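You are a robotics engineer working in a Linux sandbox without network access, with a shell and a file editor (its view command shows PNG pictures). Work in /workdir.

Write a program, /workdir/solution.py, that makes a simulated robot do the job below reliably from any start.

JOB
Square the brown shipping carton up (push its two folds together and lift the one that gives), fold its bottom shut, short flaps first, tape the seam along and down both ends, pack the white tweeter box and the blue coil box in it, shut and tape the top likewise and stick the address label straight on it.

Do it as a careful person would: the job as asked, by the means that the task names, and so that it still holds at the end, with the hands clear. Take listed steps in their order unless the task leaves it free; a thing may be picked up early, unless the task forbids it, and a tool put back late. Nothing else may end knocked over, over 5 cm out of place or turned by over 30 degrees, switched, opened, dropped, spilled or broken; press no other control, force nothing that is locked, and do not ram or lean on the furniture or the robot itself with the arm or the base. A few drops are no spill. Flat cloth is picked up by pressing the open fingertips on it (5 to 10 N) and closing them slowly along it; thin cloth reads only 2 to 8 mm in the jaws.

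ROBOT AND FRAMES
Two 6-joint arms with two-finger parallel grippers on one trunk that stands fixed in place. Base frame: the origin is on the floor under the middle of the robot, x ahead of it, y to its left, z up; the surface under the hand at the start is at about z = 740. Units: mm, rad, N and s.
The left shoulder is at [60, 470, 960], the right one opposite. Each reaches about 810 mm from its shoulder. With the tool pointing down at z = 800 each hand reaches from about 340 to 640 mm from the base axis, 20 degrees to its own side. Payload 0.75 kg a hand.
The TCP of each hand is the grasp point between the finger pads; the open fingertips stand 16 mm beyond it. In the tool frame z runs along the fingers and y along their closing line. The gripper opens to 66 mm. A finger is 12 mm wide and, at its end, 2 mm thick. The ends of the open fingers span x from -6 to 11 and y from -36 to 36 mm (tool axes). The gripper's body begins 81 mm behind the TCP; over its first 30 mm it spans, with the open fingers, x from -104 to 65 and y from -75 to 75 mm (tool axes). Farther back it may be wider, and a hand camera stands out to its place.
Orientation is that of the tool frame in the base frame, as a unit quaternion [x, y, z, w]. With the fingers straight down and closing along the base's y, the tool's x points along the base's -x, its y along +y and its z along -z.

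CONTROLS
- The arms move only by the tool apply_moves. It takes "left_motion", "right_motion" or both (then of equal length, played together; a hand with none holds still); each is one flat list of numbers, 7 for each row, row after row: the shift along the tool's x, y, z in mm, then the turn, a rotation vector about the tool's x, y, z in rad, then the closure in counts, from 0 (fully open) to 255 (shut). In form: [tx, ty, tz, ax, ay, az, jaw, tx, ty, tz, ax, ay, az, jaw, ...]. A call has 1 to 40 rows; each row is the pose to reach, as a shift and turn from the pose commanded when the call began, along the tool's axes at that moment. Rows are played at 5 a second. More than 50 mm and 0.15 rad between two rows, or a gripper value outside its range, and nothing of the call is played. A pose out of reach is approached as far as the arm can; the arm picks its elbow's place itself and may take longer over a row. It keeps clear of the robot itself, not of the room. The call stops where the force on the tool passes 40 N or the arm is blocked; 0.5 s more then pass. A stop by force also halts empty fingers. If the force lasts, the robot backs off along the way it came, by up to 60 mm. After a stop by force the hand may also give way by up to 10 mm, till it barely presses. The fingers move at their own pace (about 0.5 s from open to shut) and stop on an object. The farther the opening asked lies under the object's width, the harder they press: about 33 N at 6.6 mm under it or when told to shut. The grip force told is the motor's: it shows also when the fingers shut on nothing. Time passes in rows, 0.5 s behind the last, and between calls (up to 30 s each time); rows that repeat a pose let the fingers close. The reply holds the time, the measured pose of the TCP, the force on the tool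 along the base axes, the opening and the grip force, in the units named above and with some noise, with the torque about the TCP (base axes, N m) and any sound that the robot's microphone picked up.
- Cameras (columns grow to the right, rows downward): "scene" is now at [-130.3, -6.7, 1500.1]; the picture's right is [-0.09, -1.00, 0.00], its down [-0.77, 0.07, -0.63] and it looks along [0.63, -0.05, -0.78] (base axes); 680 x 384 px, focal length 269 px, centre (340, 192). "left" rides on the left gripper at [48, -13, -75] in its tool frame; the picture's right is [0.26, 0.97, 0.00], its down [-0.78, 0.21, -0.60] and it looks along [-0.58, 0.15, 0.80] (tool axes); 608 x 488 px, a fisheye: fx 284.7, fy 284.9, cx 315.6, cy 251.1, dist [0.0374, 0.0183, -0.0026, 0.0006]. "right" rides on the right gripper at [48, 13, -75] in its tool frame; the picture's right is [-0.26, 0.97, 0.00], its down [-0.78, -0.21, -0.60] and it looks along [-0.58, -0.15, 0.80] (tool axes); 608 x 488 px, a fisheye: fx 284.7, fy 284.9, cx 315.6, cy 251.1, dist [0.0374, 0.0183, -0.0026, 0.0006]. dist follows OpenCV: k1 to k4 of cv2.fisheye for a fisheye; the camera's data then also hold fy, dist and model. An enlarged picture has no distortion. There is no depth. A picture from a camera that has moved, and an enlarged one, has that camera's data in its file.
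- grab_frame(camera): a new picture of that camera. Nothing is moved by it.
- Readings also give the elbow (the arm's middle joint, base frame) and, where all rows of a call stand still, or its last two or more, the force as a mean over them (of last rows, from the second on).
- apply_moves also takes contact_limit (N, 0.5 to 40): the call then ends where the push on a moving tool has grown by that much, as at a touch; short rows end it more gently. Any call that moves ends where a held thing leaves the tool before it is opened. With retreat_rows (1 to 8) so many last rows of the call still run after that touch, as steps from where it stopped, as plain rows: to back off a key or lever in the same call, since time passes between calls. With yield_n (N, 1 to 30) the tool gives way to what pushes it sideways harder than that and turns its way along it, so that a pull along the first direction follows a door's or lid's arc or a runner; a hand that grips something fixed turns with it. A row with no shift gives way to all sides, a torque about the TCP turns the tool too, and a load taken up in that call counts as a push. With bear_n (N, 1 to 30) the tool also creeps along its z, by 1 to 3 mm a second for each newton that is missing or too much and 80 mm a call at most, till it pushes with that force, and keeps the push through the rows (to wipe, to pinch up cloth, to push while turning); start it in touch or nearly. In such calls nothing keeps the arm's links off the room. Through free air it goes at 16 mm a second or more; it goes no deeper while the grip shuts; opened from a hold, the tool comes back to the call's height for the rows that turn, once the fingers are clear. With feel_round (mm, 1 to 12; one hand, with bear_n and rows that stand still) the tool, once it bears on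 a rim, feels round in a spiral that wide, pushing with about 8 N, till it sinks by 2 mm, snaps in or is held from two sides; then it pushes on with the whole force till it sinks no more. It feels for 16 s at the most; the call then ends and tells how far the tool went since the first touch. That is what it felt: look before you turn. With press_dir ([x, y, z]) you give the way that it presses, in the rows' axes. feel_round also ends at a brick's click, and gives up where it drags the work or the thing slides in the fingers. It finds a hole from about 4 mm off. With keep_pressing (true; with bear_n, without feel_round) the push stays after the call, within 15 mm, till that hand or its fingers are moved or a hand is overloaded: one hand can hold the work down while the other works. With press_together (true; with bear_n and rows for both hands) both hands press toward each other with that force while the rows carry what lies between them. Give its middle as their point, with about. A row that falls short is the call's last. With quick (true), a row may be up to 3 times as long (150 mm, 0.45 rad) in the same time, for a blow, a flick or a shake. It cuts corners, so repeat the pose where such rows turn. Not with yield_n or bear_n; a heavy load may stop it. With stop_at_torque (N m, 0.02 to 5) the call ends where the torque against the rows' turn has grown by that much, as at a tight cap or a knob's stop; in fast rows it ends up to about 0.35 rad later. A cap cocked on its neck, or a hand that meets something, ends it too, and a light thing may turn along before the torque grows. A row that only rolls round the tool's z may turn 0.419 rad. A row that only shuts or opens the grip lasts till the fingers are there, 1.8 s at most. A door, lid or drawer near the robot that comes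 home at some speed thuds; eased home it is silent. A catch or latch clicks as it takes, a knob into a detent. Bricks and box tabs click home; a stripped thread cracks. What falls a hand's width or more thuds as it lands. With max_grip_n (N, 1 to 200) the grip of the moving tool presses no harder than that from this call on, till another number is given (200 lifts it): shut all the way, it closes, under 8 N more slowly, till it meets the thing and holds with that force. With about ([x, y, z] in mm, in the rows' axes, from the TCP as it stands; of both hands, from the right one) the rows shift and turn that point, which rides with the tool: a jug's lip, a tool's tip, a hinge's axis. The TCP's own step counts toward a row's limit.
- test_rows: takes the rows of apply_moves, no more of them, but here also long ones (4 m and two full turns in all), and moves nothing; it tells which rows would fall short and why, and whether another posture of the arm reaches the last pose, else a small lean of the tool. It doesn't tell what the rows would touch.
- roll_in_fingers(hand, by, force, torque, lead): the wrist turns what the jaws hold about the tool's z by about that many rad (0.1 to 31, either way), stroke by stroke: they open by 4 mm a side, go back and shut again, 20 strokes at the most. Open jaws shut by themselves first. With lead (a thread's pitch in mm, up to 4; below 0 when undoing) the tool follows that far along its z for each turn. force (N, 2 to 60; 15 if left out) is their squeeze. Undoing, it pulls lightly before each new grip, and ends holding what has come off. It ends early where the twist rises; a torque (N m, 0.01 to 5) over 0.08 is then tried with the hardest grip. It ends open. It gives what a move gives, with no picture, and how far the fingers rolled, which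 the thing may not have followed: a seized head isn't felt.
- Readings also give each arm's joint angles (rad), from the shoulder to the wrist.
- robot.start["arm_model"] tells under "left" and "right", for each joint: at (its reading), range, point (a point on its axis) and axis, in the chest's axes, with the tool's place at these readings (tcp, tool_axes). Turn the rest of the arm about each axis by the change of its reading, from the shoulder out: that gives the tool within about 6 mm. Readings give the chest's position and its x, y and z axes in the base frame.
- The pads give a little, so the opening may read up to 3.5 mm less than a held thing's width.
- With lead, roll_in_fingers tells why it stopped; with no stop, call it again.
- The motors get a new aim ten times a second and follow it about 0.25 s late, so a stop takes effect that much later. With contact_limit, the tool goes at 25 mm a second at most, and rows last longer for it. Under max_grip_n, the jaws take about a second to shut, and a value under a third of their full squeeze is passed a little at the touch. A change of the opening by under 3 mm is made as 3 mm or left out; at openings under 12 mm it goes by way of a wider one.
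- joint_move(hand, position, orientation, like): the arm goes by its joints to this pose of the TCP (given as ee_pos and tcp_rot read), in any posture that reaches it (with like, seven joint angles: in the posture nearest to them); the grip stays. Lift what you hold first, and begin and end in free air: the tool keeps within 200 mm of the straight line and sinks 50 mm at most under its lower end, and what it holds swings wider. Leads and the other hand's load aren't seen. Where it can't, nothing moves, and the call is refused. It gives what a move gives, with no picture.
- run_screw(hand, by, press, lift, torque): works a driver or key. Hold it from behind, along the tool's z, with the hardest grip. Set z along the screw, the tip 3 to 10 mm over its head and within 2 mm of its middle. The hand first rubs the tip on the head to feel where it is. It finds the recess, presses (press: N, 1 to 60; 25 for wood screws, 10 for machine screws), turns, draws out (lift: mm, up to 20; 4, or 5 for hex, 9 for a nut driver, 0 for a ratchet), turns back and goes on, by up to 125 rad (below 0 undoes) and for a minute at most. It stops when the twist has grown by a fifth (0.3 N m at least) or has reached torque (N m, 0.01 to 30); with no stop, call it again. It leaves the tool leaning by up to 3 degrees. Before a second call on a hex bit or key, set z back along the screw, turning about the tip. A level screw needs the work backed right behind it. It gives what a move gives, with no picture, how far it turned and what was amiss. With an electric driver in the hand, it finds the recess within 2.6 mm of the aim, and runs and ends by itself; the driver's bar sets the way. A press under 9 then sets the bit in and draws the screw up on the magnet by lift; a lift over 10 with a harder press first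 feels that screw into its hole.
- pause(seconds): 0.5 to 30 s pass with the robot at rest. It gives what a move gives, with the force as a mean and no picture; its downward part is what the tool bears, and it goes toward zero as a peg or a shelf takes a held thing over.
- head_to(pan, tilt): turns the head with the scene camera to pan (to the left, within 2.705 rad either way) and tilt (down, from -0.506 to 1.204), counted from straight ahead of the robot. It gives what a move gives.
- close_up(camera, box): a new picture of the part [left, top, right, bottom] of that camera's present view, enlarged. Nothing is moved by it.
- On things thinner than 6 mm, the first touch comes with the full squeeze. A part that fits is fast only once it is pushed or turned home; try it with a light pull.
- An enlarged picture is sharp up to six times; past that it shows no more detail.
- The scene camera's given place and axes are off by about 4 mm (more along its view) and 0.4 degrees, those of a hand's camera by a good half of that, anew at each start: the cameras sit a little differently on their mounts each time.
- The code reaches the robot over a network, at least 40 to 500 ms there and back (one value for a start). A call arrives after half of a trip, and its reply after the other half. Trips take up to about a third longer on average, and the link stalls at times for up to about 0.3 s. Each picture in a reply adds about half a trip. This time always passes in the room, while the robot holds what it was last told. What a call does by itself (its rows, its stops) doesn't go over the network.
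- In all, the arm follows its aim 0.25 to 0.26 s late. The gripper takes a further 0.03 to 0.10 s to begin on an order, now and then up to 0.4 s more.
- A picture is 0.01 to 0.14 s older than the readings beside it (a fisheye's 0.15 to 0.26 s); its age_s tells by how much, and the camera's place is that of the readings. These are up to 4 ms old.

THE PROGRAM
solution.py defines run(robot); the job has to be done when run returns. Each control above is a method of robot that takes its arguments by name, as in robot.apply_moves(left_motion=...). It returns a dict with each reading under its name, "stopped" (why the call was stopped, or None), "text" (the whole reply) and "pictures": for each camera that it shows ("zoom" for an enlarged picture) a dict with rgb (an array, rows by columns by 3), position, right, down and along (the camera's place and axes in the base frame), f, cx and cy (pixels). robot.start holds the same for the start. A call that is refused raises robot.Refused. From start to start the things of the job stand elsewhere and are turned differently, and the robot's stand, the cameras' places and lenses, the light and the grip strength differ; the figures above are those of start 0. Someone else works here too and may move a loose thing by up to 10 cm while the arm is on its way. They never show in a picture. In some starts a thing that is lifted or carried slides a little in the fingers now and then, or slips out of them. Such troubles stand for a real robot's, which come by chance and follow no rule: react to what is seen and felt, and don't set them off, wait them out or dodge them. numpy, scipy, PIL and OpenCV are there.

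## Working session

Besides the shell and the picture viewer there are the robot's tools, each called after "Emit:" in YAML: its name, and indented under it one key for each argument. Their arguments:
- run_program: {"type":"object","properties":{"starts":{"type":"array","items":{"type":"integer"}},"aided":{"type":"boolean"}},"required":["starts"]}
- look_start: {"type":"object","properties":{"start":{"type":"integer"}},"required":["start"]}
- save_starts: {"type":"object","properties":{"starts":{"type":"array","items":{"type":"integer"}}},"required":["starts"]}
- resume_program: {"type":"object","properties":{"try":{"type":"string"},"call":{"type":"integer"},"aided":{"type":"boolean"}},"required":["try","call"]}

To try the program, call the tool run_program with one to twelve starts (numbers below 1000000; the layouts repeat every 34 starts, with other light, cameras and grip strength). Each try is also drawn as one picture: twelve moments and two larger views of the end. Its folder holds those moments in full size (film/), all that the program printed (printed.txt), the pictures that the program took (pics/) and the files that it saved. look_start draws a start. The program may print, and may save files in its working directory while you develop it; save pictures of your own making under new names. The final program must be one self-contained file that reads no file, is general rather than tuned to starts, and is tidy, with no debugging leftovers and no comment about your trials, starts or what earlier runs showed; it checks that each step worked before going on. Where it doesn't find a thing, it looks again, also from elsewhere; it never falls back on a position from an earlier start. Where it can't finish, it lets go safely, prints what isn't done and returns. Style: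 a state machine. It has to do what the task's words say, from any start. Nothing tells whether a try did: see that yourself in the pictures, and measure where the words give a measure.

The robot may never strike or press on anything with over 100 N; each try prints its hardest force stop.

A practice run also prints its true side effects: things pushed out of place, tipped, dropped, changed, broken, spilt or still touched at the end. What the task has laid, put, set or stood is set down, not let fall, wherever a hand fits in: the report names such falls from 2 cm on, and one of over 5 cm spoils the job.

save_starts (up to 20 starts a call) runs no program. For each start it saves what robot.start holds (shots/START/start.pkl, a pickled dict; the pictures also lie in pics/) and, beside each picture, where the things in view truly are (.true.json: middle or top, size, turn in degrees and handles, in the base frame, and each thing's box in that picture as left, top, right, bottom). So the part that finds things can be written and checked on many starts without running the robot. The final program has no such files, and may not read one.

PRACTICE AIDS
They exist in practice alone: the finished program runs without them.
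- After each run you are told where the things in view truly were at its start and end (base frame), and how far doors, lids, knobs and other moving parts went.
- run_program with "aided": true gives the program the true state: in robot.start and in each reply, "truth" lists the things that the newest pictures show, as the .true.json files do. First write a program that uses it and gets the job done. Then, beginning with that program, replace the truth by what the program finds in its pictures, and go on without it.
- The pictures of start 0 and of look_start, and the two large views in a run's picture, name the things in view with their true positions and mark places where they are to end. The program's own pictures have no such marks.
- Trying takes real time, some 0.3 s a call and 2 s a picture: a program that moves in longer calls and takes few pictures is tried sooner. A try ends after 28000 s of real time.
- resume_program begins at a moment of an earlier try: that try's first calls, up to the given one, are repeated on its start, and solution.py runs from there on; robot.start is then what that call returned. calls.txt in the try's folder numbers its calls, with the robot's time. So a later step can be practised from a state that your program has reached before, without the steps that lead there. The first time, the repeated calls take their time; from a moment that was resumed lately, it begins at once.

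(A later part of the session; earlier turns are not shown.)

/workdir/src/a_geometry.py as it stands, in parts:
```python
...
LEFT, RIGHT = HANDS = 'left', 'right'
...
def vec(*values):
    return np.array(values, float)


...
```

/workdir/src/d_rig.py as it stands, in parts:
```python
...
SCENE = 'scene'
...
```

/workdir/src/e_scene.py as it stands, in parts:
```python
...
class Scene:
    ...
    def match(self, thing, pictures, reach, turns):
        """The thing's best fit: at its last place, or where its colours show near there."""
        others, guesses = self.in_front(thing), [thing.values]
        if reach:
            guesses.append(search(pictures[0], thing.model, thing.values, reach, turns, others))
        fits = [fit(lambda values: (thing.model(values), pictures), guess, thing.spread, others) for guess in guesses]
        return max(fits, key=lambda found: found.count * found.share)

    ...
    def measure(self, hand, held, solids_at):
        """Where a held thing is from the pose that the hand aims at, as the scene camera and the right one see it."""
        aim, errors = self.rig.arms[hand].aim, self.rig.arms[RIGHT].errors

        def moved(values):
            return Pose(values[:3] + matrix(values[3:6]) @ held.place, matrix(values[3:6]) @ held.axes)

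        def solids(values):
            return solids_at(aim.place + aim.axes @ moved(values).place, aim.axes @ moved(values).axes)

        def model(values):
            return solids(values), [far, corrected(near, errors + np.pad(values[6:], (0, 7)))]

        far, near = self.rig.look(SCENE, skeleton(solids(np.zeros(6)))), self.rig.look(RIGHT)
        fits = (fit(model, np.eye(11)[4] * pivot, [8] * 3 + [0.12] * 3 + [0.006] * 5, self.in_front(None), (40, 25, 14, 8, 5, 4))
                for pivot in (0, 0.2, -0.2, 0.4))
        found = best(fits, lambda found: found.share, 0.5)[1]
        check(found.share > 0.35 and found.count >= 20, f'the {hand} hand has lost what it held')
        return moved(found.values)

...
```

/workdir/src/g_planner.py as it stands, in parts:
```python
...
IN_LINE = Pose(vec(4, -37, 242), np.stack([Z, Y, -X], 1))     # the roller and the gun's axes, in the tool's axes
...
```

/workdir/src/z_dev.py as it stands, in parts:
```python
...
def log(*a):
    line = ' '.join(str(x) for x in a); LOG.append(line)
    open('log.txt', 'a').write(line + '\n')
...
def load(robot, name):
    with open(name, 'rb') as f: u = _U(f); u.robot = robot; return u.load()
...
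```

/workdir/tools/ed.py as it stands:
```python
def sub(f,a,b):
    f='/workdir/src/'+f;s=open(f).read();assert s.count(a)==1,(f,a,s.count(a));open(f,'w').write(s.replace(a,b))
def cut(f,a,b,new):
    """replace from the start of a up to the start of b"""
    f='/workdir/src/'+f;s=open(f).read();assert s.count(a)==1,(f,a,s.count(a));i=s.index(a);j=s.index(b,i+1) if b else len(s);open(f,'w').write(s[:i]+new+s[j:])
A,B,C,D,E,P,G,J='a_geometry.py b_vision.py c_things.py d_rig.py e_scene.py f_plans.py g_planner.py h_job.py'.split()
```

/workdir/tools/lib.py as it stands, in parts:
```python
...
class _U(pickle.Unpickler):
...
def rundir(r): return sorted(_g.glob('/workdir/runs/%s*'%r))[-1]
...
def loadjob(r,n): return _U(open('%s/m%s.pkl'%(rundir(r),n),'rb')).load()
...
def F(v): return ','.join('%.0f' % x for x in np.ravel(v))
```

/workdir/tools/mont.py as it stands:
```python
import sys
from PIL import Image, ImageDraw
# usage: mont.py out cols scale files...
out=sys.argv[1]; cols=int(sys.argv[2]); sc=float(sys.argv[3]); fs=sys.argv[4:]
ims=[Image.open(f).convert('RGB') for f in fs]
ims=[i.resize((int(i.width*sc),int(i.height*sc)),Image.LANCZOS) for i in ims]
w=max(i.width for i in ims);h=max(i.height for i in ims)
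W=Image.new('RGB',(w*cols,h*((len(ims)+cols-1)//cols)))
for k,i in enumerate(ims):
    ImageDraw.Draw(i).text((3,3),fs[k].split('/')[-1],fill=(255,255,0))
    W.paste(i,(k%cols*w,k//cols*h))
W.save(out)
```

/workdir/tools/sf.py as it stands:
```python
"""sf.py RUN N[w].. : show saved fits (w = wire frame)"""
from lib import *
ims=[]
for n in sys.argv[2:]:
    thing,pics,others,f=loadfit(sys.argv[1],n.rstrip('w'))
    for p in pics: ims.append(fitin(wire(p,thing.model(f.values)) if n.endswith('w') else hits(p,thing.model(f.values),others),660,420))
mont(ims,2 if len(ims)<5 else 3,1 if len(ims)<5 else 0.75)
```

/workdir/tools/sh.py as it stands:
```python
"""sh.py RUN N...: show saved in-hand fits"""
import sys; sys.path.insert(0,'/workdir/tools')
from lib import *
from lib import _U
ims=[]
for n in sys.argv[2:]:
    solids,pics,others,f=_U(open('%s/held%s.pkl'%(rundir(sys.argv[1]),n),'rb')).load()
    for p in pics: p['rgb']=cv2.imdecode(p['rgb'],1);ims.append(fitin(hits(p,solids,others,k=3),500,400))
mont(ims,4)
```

View /workdir/scratch/m2.png

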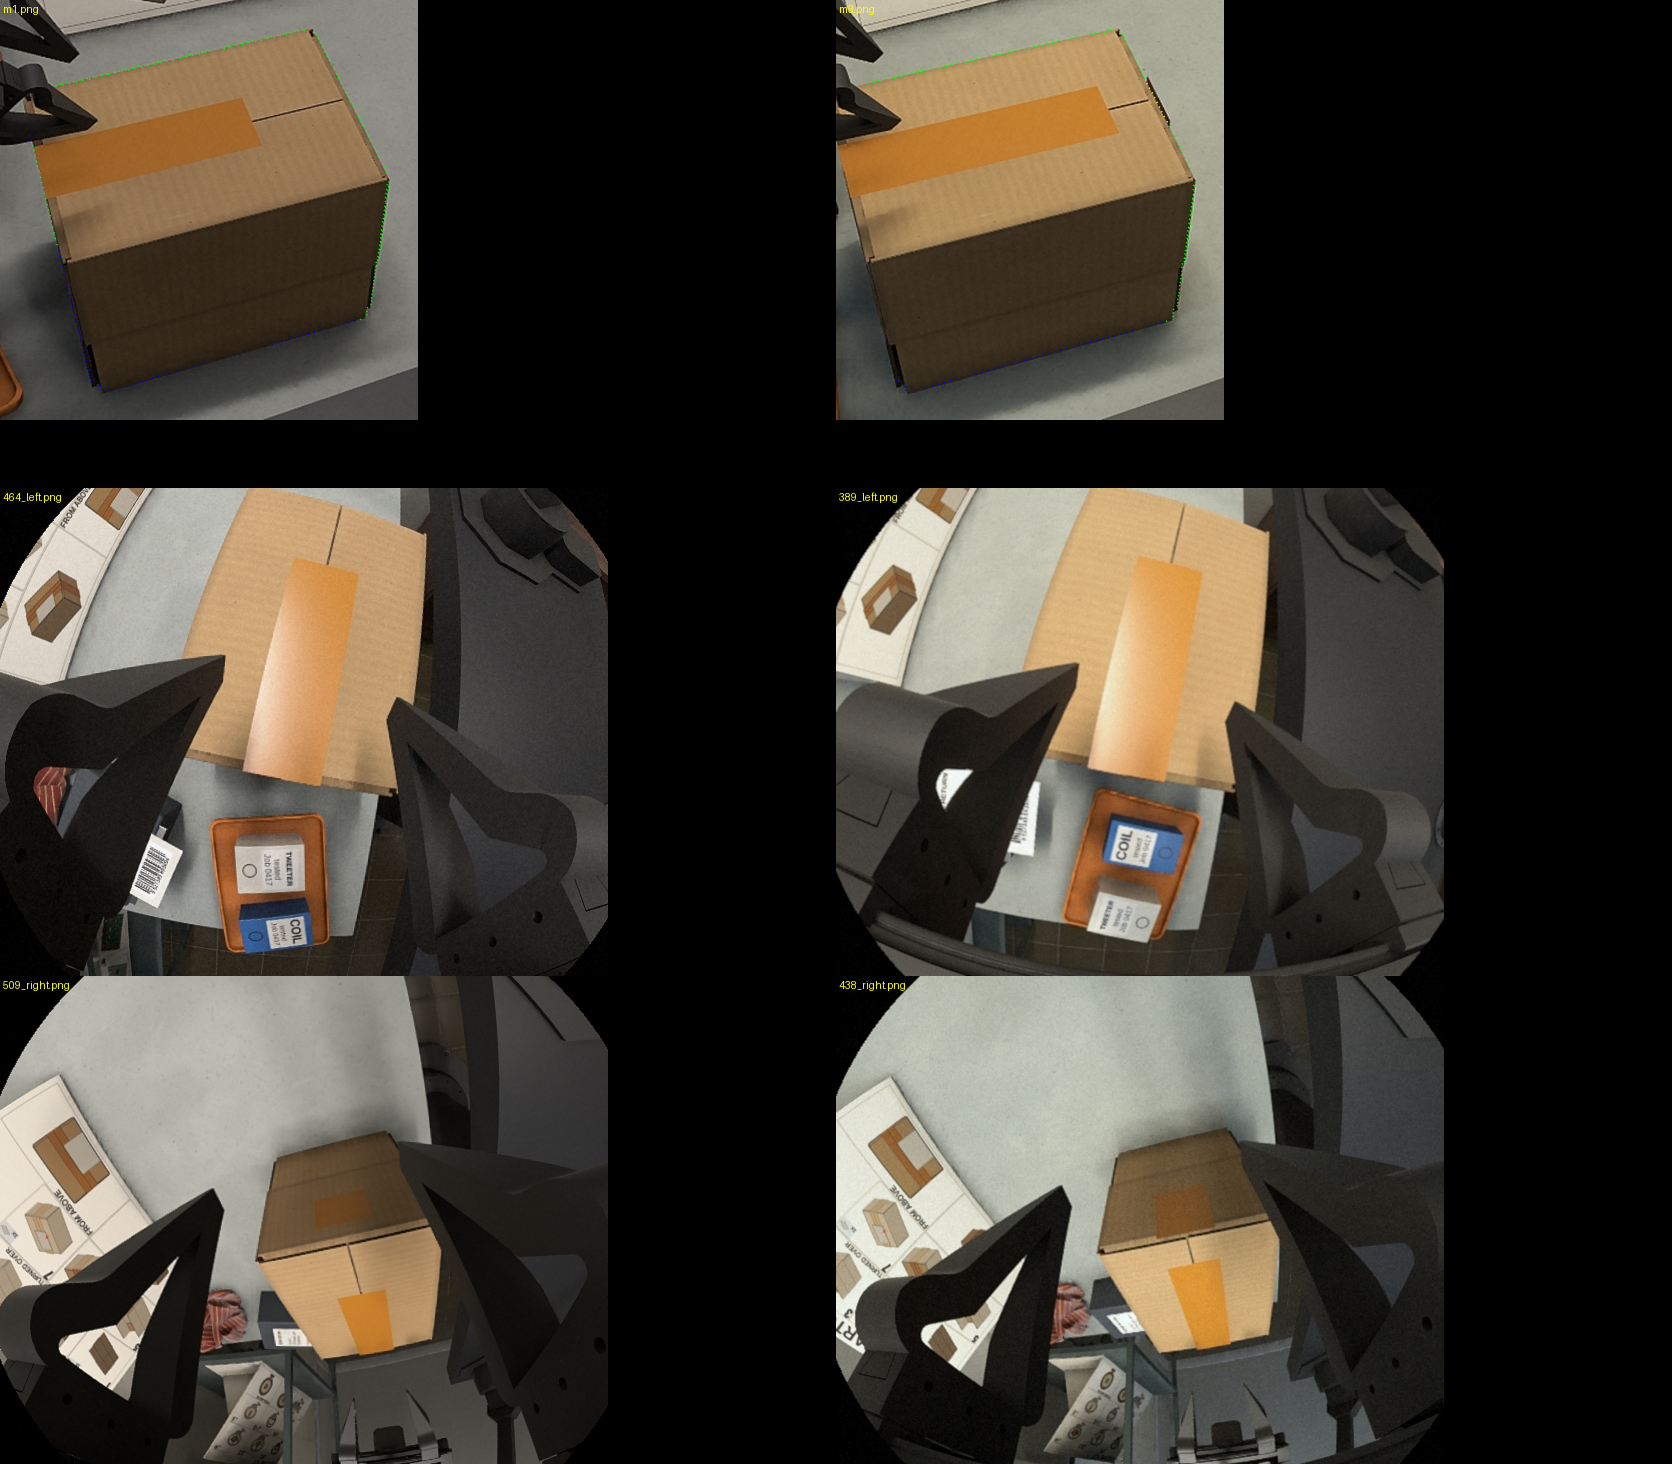

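```bash
cd /workdir/tools; cat > /tmp/tw.py <<'E'
import sys; sys.path.insert(0,'/workdir/tools')
from lib import *
from lib import _U
import re
for s in (7,17,12,10,11,19,14,16,18):
    d=rundir('108_start%d'%s); out=[]
    for l in open(d+'/log.txt'):
        m=re.match(r'  gun (\d+) (\S+) in (\S+) at',l)
        if l.startswith('STATE tape'): out.append('|')
        if m and not m[2].startswith('0.0'):
            solids,pics,others,f=_U(open('%s/held%s.pkl'%(d,m[1]),'rb')).load()
            hand=pics[1]; A=solids[0].axes
            cam=np.stack([hand['right'],hand['down'],hand['along']],1)
            T=cam@np.linalg.inv(np.array([[-0.26,0.97,0],[-0.78,-0.21,-0.60],[-0.58,-0.15,0.80]]).T)
            H=T.T@A
            out.append('%.0f/%.0f'%(np.degrees(np.arcsin(H[1,2])),np.degrees(f.values[5])))
    print(s,' '.join(out))
E
python3 /tmp/tw.py
```

```text
7 | | 1/-0 -1/2 -2/1 -1/-2 -3/2 | -0/1 -7/7 -8/2 -2/-6 -1/-2 | 0/0 -0/1 -1/0 -2/0 -0/-1 | 1/-0 -3/4 -3/0 0/-3 0/-1 | -0/1 -6/6 -8/2 -2/-6 -0/-1
17 | -8/9 -2/0 -2/1 -0/-2 -1/1 | 1/-0 -6/3 -6/0 -1/-5 -1/0 | 2/-1 -3/-3 -3/-1 -2/-1 -1/-1 | 2/-1 -0/1 -4/4 -1/-3 -1/-0 | -9/10 0/-1 -1/1 -0/-1 -0/-0
12 | 1/-0 2/-0 1/0 1/0 0/1 | 0/0 2/-2 0/1 -0/1 -1/1
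10 | 0/0 -2/1 -0/-1 -4/2 -4/0
11 | 1/-0 -0/1 -0/0 -1/1 -0/0 | 1/-1 -0/1 0/-0 -0/1 -0/-0 | 1/-0 1/0 1/-0 -0/1 0/-0 | 1/0 1/-0 1/-0 -0/1 -1/-0
19 | -0/1 1/-1 -0/1 -0/0 | 1/-0 0/0 0/0 1/-1 1/0 | 0/0 0/-0 -0/1 0/0 -0/-0 | -1/1 -0/1 -0/-0 0/1 0/-0
14 | -0/1 -0/0 -0/-0 1/-0 1/-1 | 0/0 -1/1 -1/0 1/-2 1/-0 | -0/1 -1/0 -1/0 -1/0 -1/-1 | -1/2 -1/0 -1/-0 0/-1 1/-0
16 | -2/2 -0/-1 -4/4 -2/-2 -2/1 | -6/6 -5/-0 -2/-3 -2/-0 -1/-1 | -2/3 -0/-2 -0/-0 -1/1 -1/0 | -5/5 -2/-3 -1/-1 -1/-0 -2/0
18 | 0/0 1/-1 1/-0 1/1 0/0 | 0/0 -1/1 1/-2 0/1 0/0 | -0/1 -0/-1 0/-0 -0/1 -1/1 | 0/0 -8/8 -2/-6 -0/-1 -0/-0
```

```bash
cd /workdir/tools; cat > remeasure.py <<'E'
"""remeasure.py RUN.. : redo the in-hand gun fits with the present code"""
from lib import *
from lib import _U
import re, multiprocessing as mp
def one(run):
    d=rundir(run); out=[run]
    for l in open(d+'/log.txt'):
        if l.startswith('STATE tape'):
            job=loadjob(run,l.split()[2]); held=IN_LINE; out.append('\n  ')
        m=re.match(r'  gun (\d+) (\S+) in (\S+) at (\S+) .* err (\S+)',l)
        if m:
            solids,pics,others,f=_U(open('%s/held%s.pkl'%(d,m[1]),'rb')).load()
            for p in pics: p['rgb']=cv2.imdecode(p['rgb'],1)
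            sc=job.scene; arm=job.arms[RIGHT]; arm.joints=pics[1]['joints']; arm.aim=arm.pose
            sc.rig.look=lambda c,p=None: pics[c!=SCENE]; sc.in_front=lambda t:others
            old=solids[3]; true=old.place+old.axes@vec(-141.5,50.5,0)-vec(*map(float,m[5].split(',')))
            shares=[]; keep=globals()['fit']; globals()['fit']=lambda *a,**k:(shares.append(keep(*a,**k)) or shares[-1])
            try: held=sc.measure(RIGHT,held,gun)
            except Trouble: out.append('LOST'); continue
            finally: globals()['fit']=keep
            A=arm.aim.axes@held.axes; r=arm.aim.place+arm.aim.axes@held.place
            out.append('[%s>%.2f tw%.0f e%s d%s]'%(m[2][:4],max(s.share for s in shares),np.degrees(np.arcsin(held.axes[1,2])),F(r+A@vec(-141.5,50.5,0)-true),F(r-old.place)))
    return ' '.join(out)
if __name__=='__main__':
    for o in mp.Pool(2).map(one,sys.argv[1:]): print(o)
E
python3 - <<'E'
from ed import *
sub(E,"[8] * 3 + [0.12] * 3 + [0.006] * 5","[8, 8, 8, 0.12, 0.12, 0.004] + [0.006] * 5")
E
export OMP_NUM_THREADS=1; python3 remeasure.py 108_start7 108_start17 108_start16 108_start18
```

```text
multiprocessing.pool.RemoteTraceback: 
"""
Traceback (most recent call last):
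  File "/workdir/tools/remeasure.py", line 22, in one
    out.append('[%s>%.2f tw%.0f e%s d%s]'%(m[2][:4],max(s.share for s in shares),np.degrees(np.arcsin(held.axes[1,2])),F(r+A@vec(-141.5,50.5,0)-true),F(r-old.place)))
                                                    ~~~^^^^^^^^^^^^^^^^^^^^^^^^^
ValueError: max() iterable argument is empty
"""

The above exception was the direct cause of the following exception:

Traceback (most recent call last):
  File "/workdir/tools/remeasure.py", line 25, in <module>
    for o in mp.Pool(2).map(one,sys.argv[1:]): print(o)
             ~~~~~~~~~~~~~~^^^^^^^^^^^^^^^^^^
ValueError: max() iterable argument is empty
```

```bash
cd /workdir/tools; sed -i "s/keep=globals()\['fit'\]; globals()\['fit'\]=/import lib; keep=lib.fit; lib.fit=/; s/finally: globals()\['fit'\]=keep/finally: lib.fit=keep/" remeasure.py; export OMP_NUM_THREADS=1; python3 remeasure.py 108_start7 108_start17 108_start16 108_start18
```

```text
108_start7 
   LOST 
   [0.61>0.60 tw-0 e-2,-2,-1 d-2,-1,-1] [0.68>0.70 tw-0 e3,-1,3 d-1,2,-0] [0.71>0.80 tw0 e5,-1,2 d3,-0,-1] [0.54>0.58 tw-0 e1,-1,3 d-1,1,2] [0.60>0.59 tw-0 e0,-1,3 d3,-0,0] 
   [0.60>0.61 tw-0 e-4,-0,-0 d1,0,-0] [0.77>0.79 tw0 e4,-1,1 d10,2,-3] [0.72>0.77 tw0 e5,-2,1 d10,2,-3] [0.61>0.61 tw0 e0,-2,1 d4,-0,1] [0.58>0.56 tw0 e1,-2,1 d1,0,0] 
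   [0.60>0.59 tw0 e-3,-2,-1 d-1,-1,-1] [0.60>0.65 tw0 e1,-1,3 d-3,2,-0] [0.58>0.67 tw0 e2,-1,3 d-2,3,-1] [0.61>0.58 tw0 e-2,-1,3 d3,-1,-0] [0.60>0.59 tw0 e-1,-1,3 d2,-1,-1] 
   [0.58>0.52 tw0 e-2,-2,0 d-3,0,-1] [0.70>0.68 tw-0 e4,-1,1 d-1,7,-2] [0.59>0.62 tw-0 e4,-1,0 d-10,12,-3] [0.74>0.73 tw0 e1,-2,1 d-1,1,1] [0.65>0.61 tw0 e1,-3,2 d1,-1,-1] 
   [0.55>0.59 tw0 e-3,-1,-1 d2,0,-1] [0.76>0.68 tw-0 e2,-1,2 d19,-2,1] [0.57>0.55 tw-0 e5,-1,-2 d31,-4,3] [0.66>0.63 tw0 e1,-2,1 d4,-1,0] [0.60>0.56 tw0 e1,-2,1 d1,0,1]
108_start17 
   [0.42>0.42 tw-0 e3,-5,-1 d34,-4,1] [0.75>0.76 tw-0 e0,1,2 d3,1,-1] [0.76>0.83 tw-0 e2,-1,1 d-1,2,1] [0.64>0.65 tw0 e-1,-1,0 d-0,1,1] [0.60>0.60 tw0 e-1,-1,1 d3,-1,-1] 
   [0.27>0.49 tw-0 e9,0,1 d50,11,-1] [0.75>0.73 tw0 e2,-0,0 d8,-1,0] [0.78>0.79 tw0 e-0,1,2 d10,-1,-0] [0.73>0.67 tw0 e-2,-2,1 d-0,2,2] [0.64>0.64 tw0 e-1,-2,1 d1,-0,0] 
   [0.33>0.46 tw-0 e6,-4,-2 d41,-17,-1] [0.71>0.69 tw-0 e1,1,1 d5,-1,1] [0.74>0.78 tw-0 e1,1,1 d2,0,-0] [0.69>0.59 tw0 e-2,-1,2 d-1,3,3] [0.58>0.58 tw0 e-0,-2,1 d2,-1,-1] 
   [0.29>0.47 tw-0 e16,-10,-9 d48,-17,-3] [0.76>0.77 tw0 e1,-0,1 d-4,3,-1] [0.69>0.75 tw0 e1,1,0 d9,0,-3] [0.76>0.63 tw0 e-4,-1,3 d1,1,2] [0.75>0.61 tw0 e-2,-2,1 d2,-0,0] 
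   [0.44>0.50 tw-0 e5,-5,-2 d32,-3,-1] [0.66>0.77 tw0 e2,0,-0 d-4,4,-1] [0.85>0.85 tw0 e-0,-0,1 d0,0,-0] [0.70>0.70 tw0 e-1,-2,0 d0,0,0] [0.69>0.68 tw0 e-1,-2,-0 d0,-0,-0]
108_start16 
   [0.54>0.53 tw0 e-0,3,1 d2,-0,-1] [0.68>0.76 tw-0 e-1,3,1 d-4,4,-1] [0.76>0.87 tw-0 e-0,2,0 d2,4,-3] [0.61>0.63 tw-0 e-1,2,2 d1,1,1] [0.63>0.62 tw-0 e0,2,1 d2,1,1] 
   [0.51>0.51 tw0 e-1,3,1 d14,-4,-2] [0.72>0.65 tw-0 e-3,3,2 d11,-2,-1] [0.83>0.72 tw-0 e-2,2,2 d5,-2,1] [0.58>0.58 tw-0 e-1,2,2 d-0,3,3] [0.58>0.64 tw-0 e-1,2,2 d0,1,1] 
   [0.52>0.58 tw0 e1,2,-0 d2,2,-3] [0.70>0.77 tw-0 e-2,2,1 d-1,2,-1] [0.79>0.78 tw-0 e0,2,-0 d-3,2,-1] [0.66>0.60 tw-0 e1,1,1 d1,0,0] [0.65>0.64 tw-0 e0,1,1 d2,1,0] 
   [0.55>0.51 tw0 e1,2,0 d8,-1,0] [0.72>0.68 tw-0 e-3,3,2 d4,-1,-0] [0.76>0.71 tw-0 e-1,2,2 d2,-0,1] [0.65>0.54 tw0 e-2,3,3 d1,1,1] [0.73>0.64 tw-0 e-0,2,2 d2,1,1]
108_start18 
   [0.61>0.56 tw0 e2,1,-2 d3,-1,1] [0.77>0.75 tw-0 e2,2,1 d-2,0,0] [0.82>0.80 tw-0 e2,2,1 d-2,0,-0] [0.65>0.65 tw-0 e2,-0,1 d-1,0,-0] [0.63>0.63 tw-0 e2,1,1 d-0,0,0] 
   [0.64>0.64 tw0 e2,2,-2 d0,-1,-0] [0.76>0.84 tw-0 e1,3,1 d1,-1,0] [0.82>0.88 tw0 e2,2,1 d-1,-0,0] [0.66>0.65 tw-0 e2,2,1 d-1,1,1] [0.66>0.66 tw-0 e2,1,0 d-0,0,0] 
   [0.65>0.62 tw0 e2,-1,-2 d1,0,0] [0.72>0.71 tw0 e0,3,2 d-1,1,-0] [0.67>0.69 tw0 e1,3,2 d-1,0,-0] [0.58>0.57 tw0 e1,1,1 d0,1,1] [0.58>0.57 tw0 e1,1,1 d2,-1,-1] 
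   [0.57>0.62 tw0 e1,1,-1 d1,-1,0] [0.58>0.71 tw0 e1,2,2 d14,-7,2] [0.75>0.68 tw0 e2,3,2 d4,-2,1] [0.70>0.65 tw0 e0,1,1 d2,-1,-1] [0.66>0.64 tw0 e1,1,2 d1,-0,-0]
```

```bash
cd /workdir; python3 tools/sh.py 108_start17 367 371; cp scratch/m.png scratch/m1.png; sed -n '/STATE stand_up2/,/STATE pack2/p' runs/108_start15/log.txt | cut -c1-170 | head -40; sed -n '/STATE lay_label2/,$p' runs/108_start18/log.txt | cut -c1-170 | head -24; tail -3 runs/108_start18/printed.txt | cut -c1-400
```

```text
STATE stand_up2 401 t=0
  see 402 carton 449,-167,-80,90 0.99/163 rw=90 C 447,-169,742 y100 t0 I 491,-162,818
  m 404 r 317,-191,965 lag 1,-0,2 g66 F3,10,-1
  see 406 carton 449,-167,-80,90 0.91/205 bb=90 bw=90 fb=90 lb=90 lw=90 rb=90 rw=90 C 447,-169,742 y100 t0 I 491,-162,818
  m 407 r 310,-191,897 lag 2,1,3 g66 F0,1,6
  m 408 r 309,-193,893 lag 1,-1,-0 g66 F-0,2,6
  m 409 r 361,-179,894 lag -1,3,1 g66 F-7,-7,2
  m 410 r 361,-182,919 lag 2,1,4 g4 F4,-0,-6
  m 411 r 428,-278,955 lag 6,10,34 g4 F8,6,34
  ! 420 stopped in row 2 (right hand): the force on the tool passed its limit at 40 N (the readings are from after the
  adv 423 10.36340267846592 r 438,-280,926 lag 5,-0,11 F10,4,18
  m 424 r 437,-279,925 lag 4,0,10 g28 F8,3,15
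  m 425 r 433,-282,980 lag 1,-2,4 g28 F0,0,-8
STATE find_carton2 425 t=1114
  m 426 l 240,230,1021 lag 0,-1,-3 g0 F-5,9,-6
  m 427 r 295,-738,1041 lag -4,1,-3 g28 F4,-4,-3
  see 429 carton 565,-280,-89,85 0.53/102 bb=90 bt=-27 bw=90 fb=90 lb=90 lw=90 rb=90 rw=90 C 437,-285,792 y91 t90 I 514,-284,748
  see 429 carton 518,-280,-89,90,90,90,90,90 0.75/112 
  see 429 carton 517,-280,-89,89,1,-1,0,-29 0.95/184 
STATE pack2 429 t=0
STATE lay_label2 827 t=2016
  m 828 l 315,-170,945 lag -1,-2,-1 g0 F-11,20,-1
  m 829 r 307,-400,921 lag 0,-2,2 g66 F11,0,1
  see 831 carton 340,-185,-93,91 0.51/127 bb=90 bt=90 bw=89 fb=90 ft=90 lb=90 lt=90 lw=91 rt=90 rw=91 C 413,-190,792 y-92 t90 I 336,-187,748
STATE lay_label2 831 t=0
  m 832 l 315,-171,946 lag -1,-3,-1 g0 F0,0,2
  m 833 r 307,-399,921 lag -0,-1,1 g66 F5,0,0
  see 835 carton 340,-185,-93,91 0.53/130 bb=90 bt=90 bw=89 fb=90 ft=90 lb=90 lt=90 lw=91 rt=90 rw=91 C 413,-190,792 y-92 t90 I 336,-187,748
STATE lay_label2 835 t=0
  m 836 l 316,-171,945 lag 0,-2,-1 g0 F-2,2,2
  m 837 r 307,-399,921 lag -0,-0,2 g66 F4,-0,-0
  see 839 carton 340,-185,-93,91 0.51/124 bb=90 bt=90 bw=89 fb=90 ft=90 lb=90 lt=90 lw=91 rt=90 rw=91 C 413,-190,792 y-92 t90 I 336,-187,748
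STATE tidy_up2 839 t=0
  m 840 r 301,-739,1042 lag 1,1,-2 g66 F-6,7,-3
  see 841 tray 317,79,-271 0.75/53 
  m 842 l 320,167,827 lag 2,-3,-3 g17 F9,-8,-4
  see 844 tray 316,79,-271 0.87/109 
  m 845 l 320,165,769 lag 3,-5,4 g17 F3,-3,6
  m 846 l 318,168,765 lag 1,-2,-1 g17 F1,0,4
  m 847 l 315,170,764 lag -2,-0,-1 g17 F5,-5,-5
  m 848 l 314,171,762 lag -3,1,-3 g17 F10,-7,-6
  m 849 l 313,172,750 lag -4,1,-2 g17 F-0,1,4
  adv 860 None l 313,171,731 lag -4,1,1 F-7,10,9
  m 861 l 241,235,1021 lag 1,5,-3 g17 F-1,0,-8
lay_label2 835 | lay_label: the carton is not in its place
tidy_up2 839 | Not done: stick the label on straight, put the tray back.
calls 861
```

View /workdir/scratch/m1.png

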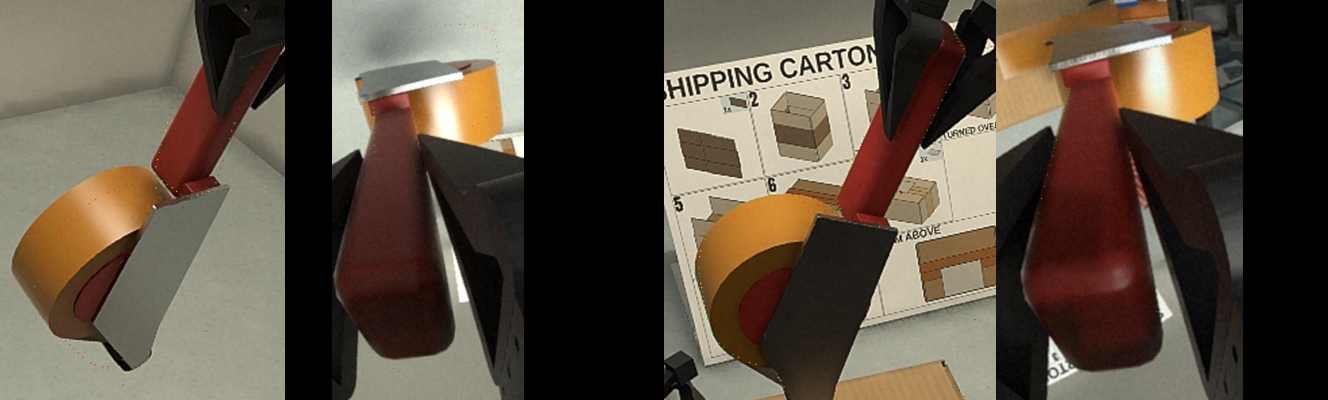

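```bash
cd /workdir; python3 tools/sf.py 108_start18 831; cat > /tmp/mv.py <<'E'
import re,glob,numpy as np
for d in sorted(glob.glob('/workdir/runs/10[1268]_start*')):
    last={};st=''
    for l in open(d+'/log.txt'):
        if l.startswith('STATE'): st=l.split()[1]
        if l.startswith('  adv') or l.startswith('  !'): last={k:v for k,v in last.items() if k in('feeder','label','tape')}
        m=re.match(r'  see (\d+) (\S+)( \w)? (-?\d+,-?\d+,-?\d+)\S* (\S+)/',l)
        if m and float(m[5])>0.6 and st!='survey':
            v=np.array(m[4].split(','),float);k=m[2]+(m[3] or '') if m[2]=='label' else m[2]
            if k in last and np.hypot(*(v-last[k])[:2])>22 and st not in('raise_fold','press_label2'): print(d[14:],st,m[1],k,last[k],v)
            last[k]=v
E
python3 /tmp/mv.py
```

```text
101_start0 make_room 74 tray [375. -33. -92.] [374. 107. -93.]
101_start22 make_room 73 tray [ 340.   65. -355.] [ 336.   89. -356.]
101_start22 pack2 411 tray [ 336.   89. -356.] [ 320.   47. -355.]
101_start3 make_room 74 tray [ 322.   -3. -281.] [ 321.  105. -281.]
101_start3 stand_up 176 carton [ 381. -225.  -77.] [ 353. -223.  -78.]
101_start9 make_room 73 tray [355.  39.  70.] [355.  88.  70.]
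101_start9 pack2 412 tray [356.  89.  70.] [355. -43.  70.]
102_start1 make_room 90 tray [ 326.  -31. -255.] [ 322.  106. -256.]
102_start11 make_room 76 tray [382. -88.  12.] [385.  86.  12.]
102_start12 make_room 76 tray [330.  19. -89.] [330.  99. -90.]
102_start13 make_room 91 tray [ 323.   55. -271.] [ 324.  105. -272.]
102_start13 pack2 426 tray [ 323.  105. -272.] [ 309.   30. -272.]
102_start13 fold_short2 474 tray [ 308.   31. -272.] [ 307.  106. -273.]
102_start13 tidy_up2 874 tray [ 305.  106. -273.] [ 324.   25. -273.]
102_start15 make_room 74 tray [329. -18. -81.] [325. 114. -82.]
102_start19 make_room 76 tray [ 390.  -20. -271.] [ 391.   75. -271.]
102_start19 pack2 560 tray [ 390.   75. -271.] [ 357.   18. -269.]
102_start19 fold_short2 620 tray [ 358.   20. -269.] [ 359.   74. -269.]
102_start19 tidy_up2 935 tray [ 358.   74. -269.] [ 387.  -14. -272.]
102_start2 make_room 76 tray [ 455.   46. -103.] [ 455.   99. -104.]
102_start25 make_room 103 tray [303. -34. -91.] [303.  64. -92.]
102_start28 make_room 88 tray [ 346.   78. -277.] [ 350.  112. -277.]
102_start28 pack2 523 tray [ 348.  112. -277.] [ 311.   22. -277.]
102_start28 fold_short2 571 tray [ 311.   23. -276.] [ 311.  110. -277.]
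102_start28 tidy_up2 970 tray [ 310.  110. -277.] [ 348.   50. -278.]
102_start5 make_room 75 tray [ 439.   55. -267.] [ 435.  105. -268.]
102_start6 make_room 76 tray [ 405.   11. -275.] [ 401.  107. -275.]
102_start8 make_room 88 tray [348.  33. -10.] [347.  91. -10.]
102_start8 tidy_up2 789 tray [345.  91. -10.] [353.  -0.  -8.]
106_start19 check_tape 296 carton [ 359. -160. -104.] [ 394. -161. -108.]
106_start2 take_gun 341 tape [ 426. -628.  -11.] [ 321. -585.  -59.]
108_start17 lay_label2 824 carton [ 350. -187.  -95.] [ 330. -202.  -85.]
```

View /workdir/scratch/m.png

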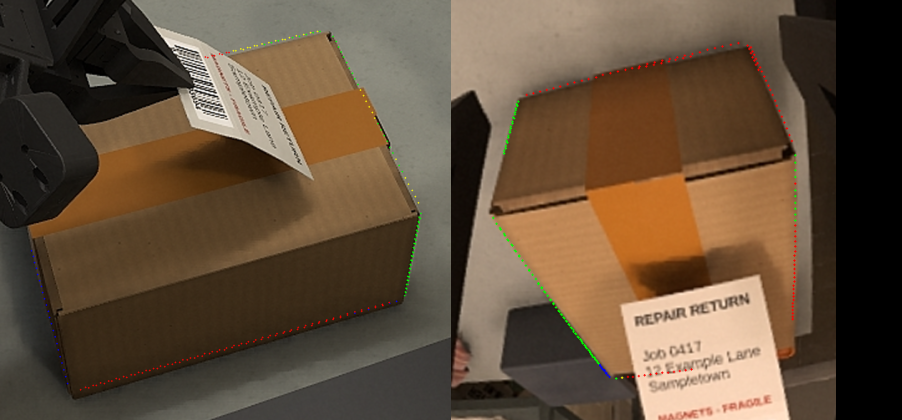

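```bash
cd /workdir/tools; cat > /tmp/cast.py <<'E'
import sys; sys.path.insert(0,'/workdir/tools')
from lib import *
import glob
def ref(rgb,lim=0.22):
    image=cv2.GaussianBlur(rgb.astype(np.float32),(0,0),0.8)[::3,::3]
    r,g,b=np.moveaxis(np.log(image+4),2,0)
    warm,green,light=r-b,g-(r+b)/2,image.max(2)
    grey=(np.abs(warm)<lim)&(np.abs(green)<0.1)&(light>90)
    return (grey.mean(),*[np.median(m[grey]) if grey.any() else 0 for m in (warm,green,light)])
for s in (18,17,6,7,31,10,11,12,14,15,16,19):
    for cam in ('right','left','zoom'):
        fs=sorted(glob.glob(rundir('108_start%d'%s)+'/pics/*_%s.png'%cam))
        fs=fs[::max(1,len(fs)//14)]
        R=np.array([ref(cv2.imread(f)[:,:,::-1],0.3) for f in fs])
        print(s,cam[0],'warm',' '.join('%.0f'%(x*100) for x in R[:,1]),'| light',' '.join('%.0f'%x for x in R[:,3]) if s in (18,17) else '%.0f-%.0f'%(R[:,3].min(),R[:,3].max()))
E
python3 /tmp/cast.py
```

```text
18 r warm 27 27 26 27 27 27 27 27 27 27 27 26 27 27 26 | light 160 148 190 164 157 150 157 169 172 139 158 148 167 168 168
18 l warm 1 6 -1 -0 1 3 -0 0 1 1 -0 6 -0 4 5 -0 3 | light 176 174 182 174 160 153 155 190 144 190 161 151 161 157 167 178 162
18 z warm 11 11 11 11 11 11 11 11 11 11 10 10 11 11 11 | light 128 120 128 128 133 133 122 124 113 110 133 134 121 129 110
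17 r warm 5 2 5 3 4 3 5 3 4 4 4 4 3 5 4 4 | light 180 174 194 159 178 179 187 164 185 188 170 160 158 164 174 183
17 l warm 7 11 7 8 5 11 8 9 8 13 6 8 8 9 8 7 | light 202 185 196 203 178 162 188 179 192 186 178 186 196 179 195 187
17 z warm 9 9 10 11 13 11 11 13 10 10 10 10 10 17 10 | light 154 147 158 153 148 152 160 148 158 158 146 165 152 148 167
6 r warm 11 9 9 10 17 10 11 10 12 11 13 18 11 11 | light 152-190
6 l warm 2 8 1 2 1 3 3 7 2 7 2 5 3 2 1 1 1 1 1 1 | light 114-206
6 z warm 9 9 9 10 11 12 10 12 10 9 9 11 10 10 10 10 | light 129-149
7 r warm 7 5 8 7 6 6 6 6 7 6 6 6 6 6 6 6 6 | light 132-184
7 l warm 4 9 3 4 3 5 5 4 4 4 4 9 4 6 3 4 4 9 | light 142-197
7 z warm 5 5 5 6 6 6 5 6 5 5 5 5 5 12 5 | light 116-139
31 r warm 8 7 7 8 10 9 10 8 9 10 9 11 9 8 8 | light 138-177
31 l warm 14 12 13 16 15 15 18 12 13 14 14 13 13 13 13 | light 115-201
31 z warm 12 12 13 14 14 14 19 14 12 12 14 14 13 13 13 | light 100-118
10 r warm 6 4 6 5 4 5 4 5 4 5 13 7 5 6 6 6 6 5 6 5 5 5 | light 123-176
10 l warm 3 4 9 10 3 3 6 4 4 3 4 5 9 4 4 4 4 4 2 | light 140-207
10 z warm 4 4 4 5 4 5 5 6 5 10 5 6 5 5 6 4 | light 125-147
11 r warm 4 2 4 4 7 3 4 10 15 4 3 9 9 4 4 | light 138-172
11 l warm 14 13 5 6 6 10 13 6 9 6 5 5 12 5 8 5 12 | light 123-173
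11 z warm 3 3 3 3 5 3 3 3 2 2 3 4 3 3 3 | light 104-118
12 r warm 6 11 5 5 6 12 5 7 5 5 5 5 5 5 5 6 5 5 | light 139-178
12 l warm -1 5 6 -1 -1 5 -1 0 -1 -0 0 0 -0 0 6 -1 -0 3 1 4 2 2 2 2 -1 | light 136-179
12 z warm 2 2 2 2 2 3 3 2 2 3 2 2 2 2 2 2 | light 125-150
14 r warm 14 12 13 13 13 17 17 13 12 19 11 12 13 13 16 12 | light 133-182
14 l warm 3 9 2 2 2 5 2 3 2 6 2 8 8 2 4 2 3 | light 143-189
14 z warm 5 5 5 5 5 5 5 5 5 5 5 5 5 5 5 | light 123-138
15 r warm 1 4 -1 -1 0 0 2 2 0 2 -0 1 1 0 3 0 -0 | light 115-145
15 l warm 5 10 11 3 3 7 5 5 4 6 6 10 6 5 5 5 5 10 3 4 4 4 | light 117-193
15 z warm 4 4 4 4 5 5 5 5 5 11 5 4 4 4 4 4 | light 120-132
16 r warm 4 4 4 5 5 4 5 6 13 5 4 4 5 6 4 | light 147-219
16 l warm 6 12 5 6 5 6 12 6 6 6 5 7 6 6 9 11 | light 152-203
16 z warm -0 -0 0 0 0 0 1 1 -0 0 0 1 0 0 -0 -0 | light 128-150
19 r warm 10 10 10 11 12 11 12 15 20 10 9 12 11 11 14 10 | light 153-227
19 l warm 16 17 10 11 11 13 11 12 16 17 11 15 14 11 17 13 17 11 | light 133-195
19 z warm 13 13 13 14 14 13 13 13 13 13 14 13 13 20 13 | light 143-167
```

```bash
cd /workdir; sed -n '/STATE take_label2/,/STATE press_label2/p' runs/108_start17/log.txt | cut -c1-175 | head -24; sed -n '/STATE hold_flaps 2[0-9][0-9]/,/STATE take_gun/p' runs/108_start14/log.txt | cut -c1-175 | head -24; grep -B7 -A8 "out of reach" runs/108_start6/log.txt | cut -c1-175;  grep -B4 -A6 "40 N" runs/108_start19/log.txt | cut -c1-175
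```

```text
STATE take_label2 805 t=0
  m 806 l 239,229,1023 lag -1,-0,-1 g60 F8,-11,3
  m 807 r 299,-738,1042 lag -1,2,-2 g66 F-6,8,-5
  see 808 label  499,25,-0 1.00/46 
  see 809 carton 350,-187,-95,91 0.97/95 lt=90 lw=90 C 428,-193,792 y-95 t90 I 352,-187,748
  see 810 label  499,25,-0 1.00/46 
  m 811 l 435,23,907 lag -1,-1,2 g30 F-7,18,1
  see 813 label  499,25,-0 0.75/38 
  m 814 l 432,22,828 lag -0,-3,1 g30 F0,-2,5
  m 815 l 430,25,825 lag -2,-1,-2 g30 F-5,12,3
  m 816 l 431,25,825 lag -1,-0,-2 g30 F8,-18,-6
  m 817 l 431,26,825 lag -1,1,-2 g30 F0,-3,-7
  m 818 l 455,25,817 lag -1,0,2 g30 F-9,16,5
  m 819 l 455,21,822 lag -2,-4,7 g4 F-9,7,10
  m 820 l 426,25,956 lag 0,-0,1 g0 F4,-7,-7
STATE lay_label2 820 t=1826
  m 821 l 328,-169,946 lag -1,1,-0 g0 F-10,17,1
  m 822 r 308,-399,920 lag -1,-0,1 g66 F12,1,2
  see 824 carton 330,-202,-85,91 0.81/138 bb=90 bt=90 bw=90 fb=90 ft=90 lb=90 lt=90 lw=90 rt=90 rw=90 C 408,-194,792 y-84 t90 I 331,-202,748
  m 825 l 330,-171,947 lag 1,-1,1 g0 F-6,11,3
  label 827 0.73/45 in 5,-6,59 at 340,-198,914 lean 41 side 5 az 1.0 T [339.0, -198.0, 912.0] -179.0 52
  m 828 l 299,-189,946 lag -2,1,-0 g0 F-10,22,-2
  m 829 l 299,-190,944 lag -1,1,-2 g0 F-10,22,-2
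  m 830 l 300,-190,945 lag -0,0,-1 g0 F-12,22,-2
STATE hold_flaps 231 t=552
  m 233 r 302,-741,1039 lag 2,-1,-5 g0 F2,-1,-6
  see 234 carton 358,-167,-106,89,90,90,52,56 0.57/58 bb=52 bw=90 fb=51 lb=87 lw=90 rb=87 rw=90 C 284,-153,866 y-107 t90 I 357,-176,911
  see 235 carton 358,-167,-106,90,90,90,51,54 0.53/60 bb=52 bw=90 fb=51 lb=87 lw=90 rb=87 rw=90 C 284,-153,866 y-107 t90 I 357,-176,911
  m 236 l 238,228,1018 lag -1,-3,-6 g0 F7,-11,2
  see 238 carton 357,-169,-106,91,90,90,51,55 0.54/74 fb=51 lb=87 lw=90 C 284,-153,866 y-107 t90 I 357,-176,911
  see 239 carton 358,-167,-106,90,90,90,52,55 0.52/74 fb=51 lb=87 lw=90 C 284,-153,866 y-107 t90 I 357,-176,911
  m 240 l 316,-53,1002 lag 0,-3,-7 g66 F-2,8,2
  m 242 l 240,228,1021 lag 0,-2,-3 g66 F7,-12,2
  see 243 carton 358,-167,-106,90,90,90,53,55 0.53/74 bb=52 bw=90 fb=51 lb=87 lw=90 rb=87 rw=90 C 284,-153,866 y-107 t90 I 357,-176,911
  see 244 carton 357,-169,-106,91,90,90,51,55 0.54/76 fb=51 lb=87 lw=90 C 284,-153,866 y-107 t90
  m 245 r 393,-398,1047 lag 2,-2,-1 g66 F8,-0,1
  m 247 r 302,-741,1038 lag 2,-1,-6 g66 F-6,7,-6
  see 248 carton 375,-80,-73,90,90,90,51,56 0.04/6 bb=52 bw=90 fb=51 lb=87 lw=90 rb=87 rw=90 C 284,-153,866 y-107 t90
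  see 249 carton 343,105,-163,88,90,90,52,56 0.24/29 fb=51 lb=87 lw=90 C 284,-153,866 y-107 t90
STATE hold_flaps 249 t=0
  see 250 carton 357,-169,-106,91,90,90,51,54 0.54/74 fb=51 lb=87 lw=90 C 284,-153,866 y-107 t90
  see 252 carton 357,-169,-106,91,90,90,51,54 0.55/76 fb=51 lb=87 lw=90 C 284,-153,866 y-107 t90
  see 253 carton 357,-169,-106,91,90,90,50,55 0.54/75 fb=51 lb=87 lw=90 C 284,-153,866 y-107 t90
  see 255 carton 357,-169,-106,91,90,90,51,54 0.53/74 fb=51 lb=87 lw=90 C 284,-153,866 y-107 t90
  see 256 carton 358,-167,-106,89,90,90,51,55 0.52/75 fb=51 lb=87 lw=90 C 284,-153,866 y-107 t90
  m 257 l 318,-52,1005 lag 2,-1,-5 g66 F-4,13,-0
  m 259 l 239,228,1022 lag -0,-2,-2 g66 F7,-12,2
  see 260 carton 357,-169,-106,91,90,90,51,54 0.53/74 bb=52 bw=90 fb=51 lb=87 lw=90 rb=87 rw=90 C 284,-153,866 y-107 t90
  m 190 r 261,-240,965 lag -2,1,2 g66 F2,12,-2
  see 192 carton 396,-221,-80,93 0.88/158 bw=87 lw=93 rw=93 C 399,-217,742 y-79 t0 I 356,-225,818
  m 193 r 255,-242,894 lag -0,1,1 g66 F1,2,6
  m 194 r 305,-230,893 lag -4,3,-0 g66 F-6,-10,2
  m 195 r 306,-232,920 lag 1,1,5 g4 F3,0,-7
  m 196 r 437,-164,997 lag 2,-1,3 g2 F22,17,6
  adv 208 48 r 440,-163,964 lag 4,-1,18 F12,6,28
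  ! 209 a row was out of reach
  m 209 r 439,-163,965 lag 0,0,0 g30 F5,3,2
  m 210 r 441,-161,944 lag 2,3,-21 g42 F10,6,5
  m 211 r 441,-161,997 lag -1,3,-28 g42 F-18,-15,-8
STATE find_carton 211 t=488
  m 212 l 241,228,1017 lag 1,-3,-7 g0 F-8,9,-5
  m 214 r 301,-740,1010 lag 1,-1,-34 g42 F11,-11,4
  m 216 r 298,-741,1048 lag -2,-1,4 g42 F-9,9,-8
  see 218 carton 435,-175,-92,90 0.34/41 bb=-10 bw=90 lw=90 rw=90 C 286,-153,866 y-92 t90 I 363,-156,911
  m 594 r 449,-119,915 lag 6,-1,13 g0 F8,-1,25
  m 595 r 449,-118,916 lag 6,-1,13 g0 F2,-8,28
  m 596 l 311,-134,851 lag -1,-2,6 g0 F-2,3,6 r 362,-123,847 lag 1,-5,2 g0 F4,-8,34
  adv 599 9.0 l 312,-134,848 lag -1,-3,13 F-3,7,13
  ! 601 stopped in row 2 (right hand): the force on the tool passed its limit at 40 N (the readings are from after the
  m 602 l 305,-136,845 lag -5,-2,1 g10 F3,-9,0 r 370,-126,847 lag 2,-2,1 g11 F1,-4,-2
  m 603 l 312,-108,898 lag 1,0,4 g12 F11,-19,-4 r 363,-142,905 lag -4,3,4 g12 F0,1,-9
STATE fold_short2 603 t=1316
  see 604 carton 391,-196,-106,88,90,90,4,-29 0.70/57 bb=90 bw=91 fb=90 lb=90 lt=84 lw=89 rb=90 rt=87 rw=89 C 315,-169,793 y70 t90 I 387,-195,748
  see 605 carton 392,-196,-107,88,90,90,4,-29 0.64/46 bb=90 bw=91 fb=90 lb=90 lt=84 lw=89 rb=90 rt=87 rw=89 C 315,-169,793 y70 t90 I 387,-195,748
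  m 606 l 434,-63,941 lag 2,1,6 g0 F3,-2,6
```

```bash
cd /workdir; grep -rhi "out of reach" runs/*/printed.txt | cut -c1-420 | sort | uniq -c | sort -rn | head -8; grep -B12 "! 601" runs/108_start19/log.txt | cut -c1-175 | head -10; python3 tools/sf.py 108_start14 238; cp scratch/m.png scratch/m1.png; python3 tools/sf.py 108_start19 586; python3 tools/mont.py scratch/m2.png 2 1 scratch/m1.png scratch/m.png
```

```text
      1 survey 0 | make_room 60 | lay_out 87 | push_open 144 | raise_fold 174 | overbend 176 | stand_up 188 | stand_up: a row was out of reach
      1 survey 0 | make_room 60 | lay_out 76 | lay_out: the carton is out of reach
      1 push_open 189 | push_open: the carton is out of reach
      1 push_open 135 | push_open: the carton is out of reach
      1 push_open 130 | push_open: the carton is out of reach
      1 left hand out of reach, approached as far as the arm can: row 10 (row 10: the arm can't take that pose from this posture; short by 6.0 mm and 0.052 rad)
  m 585 l 356,-89,934 lag -2,1,-1 g66 F-0,1,-10 r 352,-281,945 lag -1,0,1 g66 F2,2,-9
STATE fold_long2 585 t=1283
  see 586 carton 336,-179,-90,87,90,90,-0,-26 0.92/117 bb=90 bt=-10 bw=91 fb=90 lb=90 lt=84 lw=89 rb=90 rt=87 rw=89 C 267,-178,793 y87 t90 I 343,-182,748
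  m 587 l 231,-129,960 lag 1,1,0 g0 F8,-21,-0
  m 588 r 442,-119,962 lag -0,-1,3 g0 F-14,-8,-4
  see 591 carton 336,-180,-90,87,90,90,4,-29 0.80/206 bb=90 bt=-10 bw=91 fb=90 lb=90 lt=84 lw=89 rb=90 rt=87 rw=89 C 267,-178,793 y87 t90 I 343,-182,748
  m 592 l 231,-131,904 lag 1,0,2 g0 F1,-1,5 r 448,-118,916 lag 5,-0,14 g0 F5,1,13
  m 593 l 230,-131,902 lag -0,0,-0 g0 F-3,4,3 r 449,-119,915 lag 6,-1,13 g0 F3,-2,16
  m 594 r 449,-119,915 lag 6,-1,13 g0 F8,-1,25
  m 595 r 449,-118,916 lag 6,-1,13 g0 F2,-8,28
```

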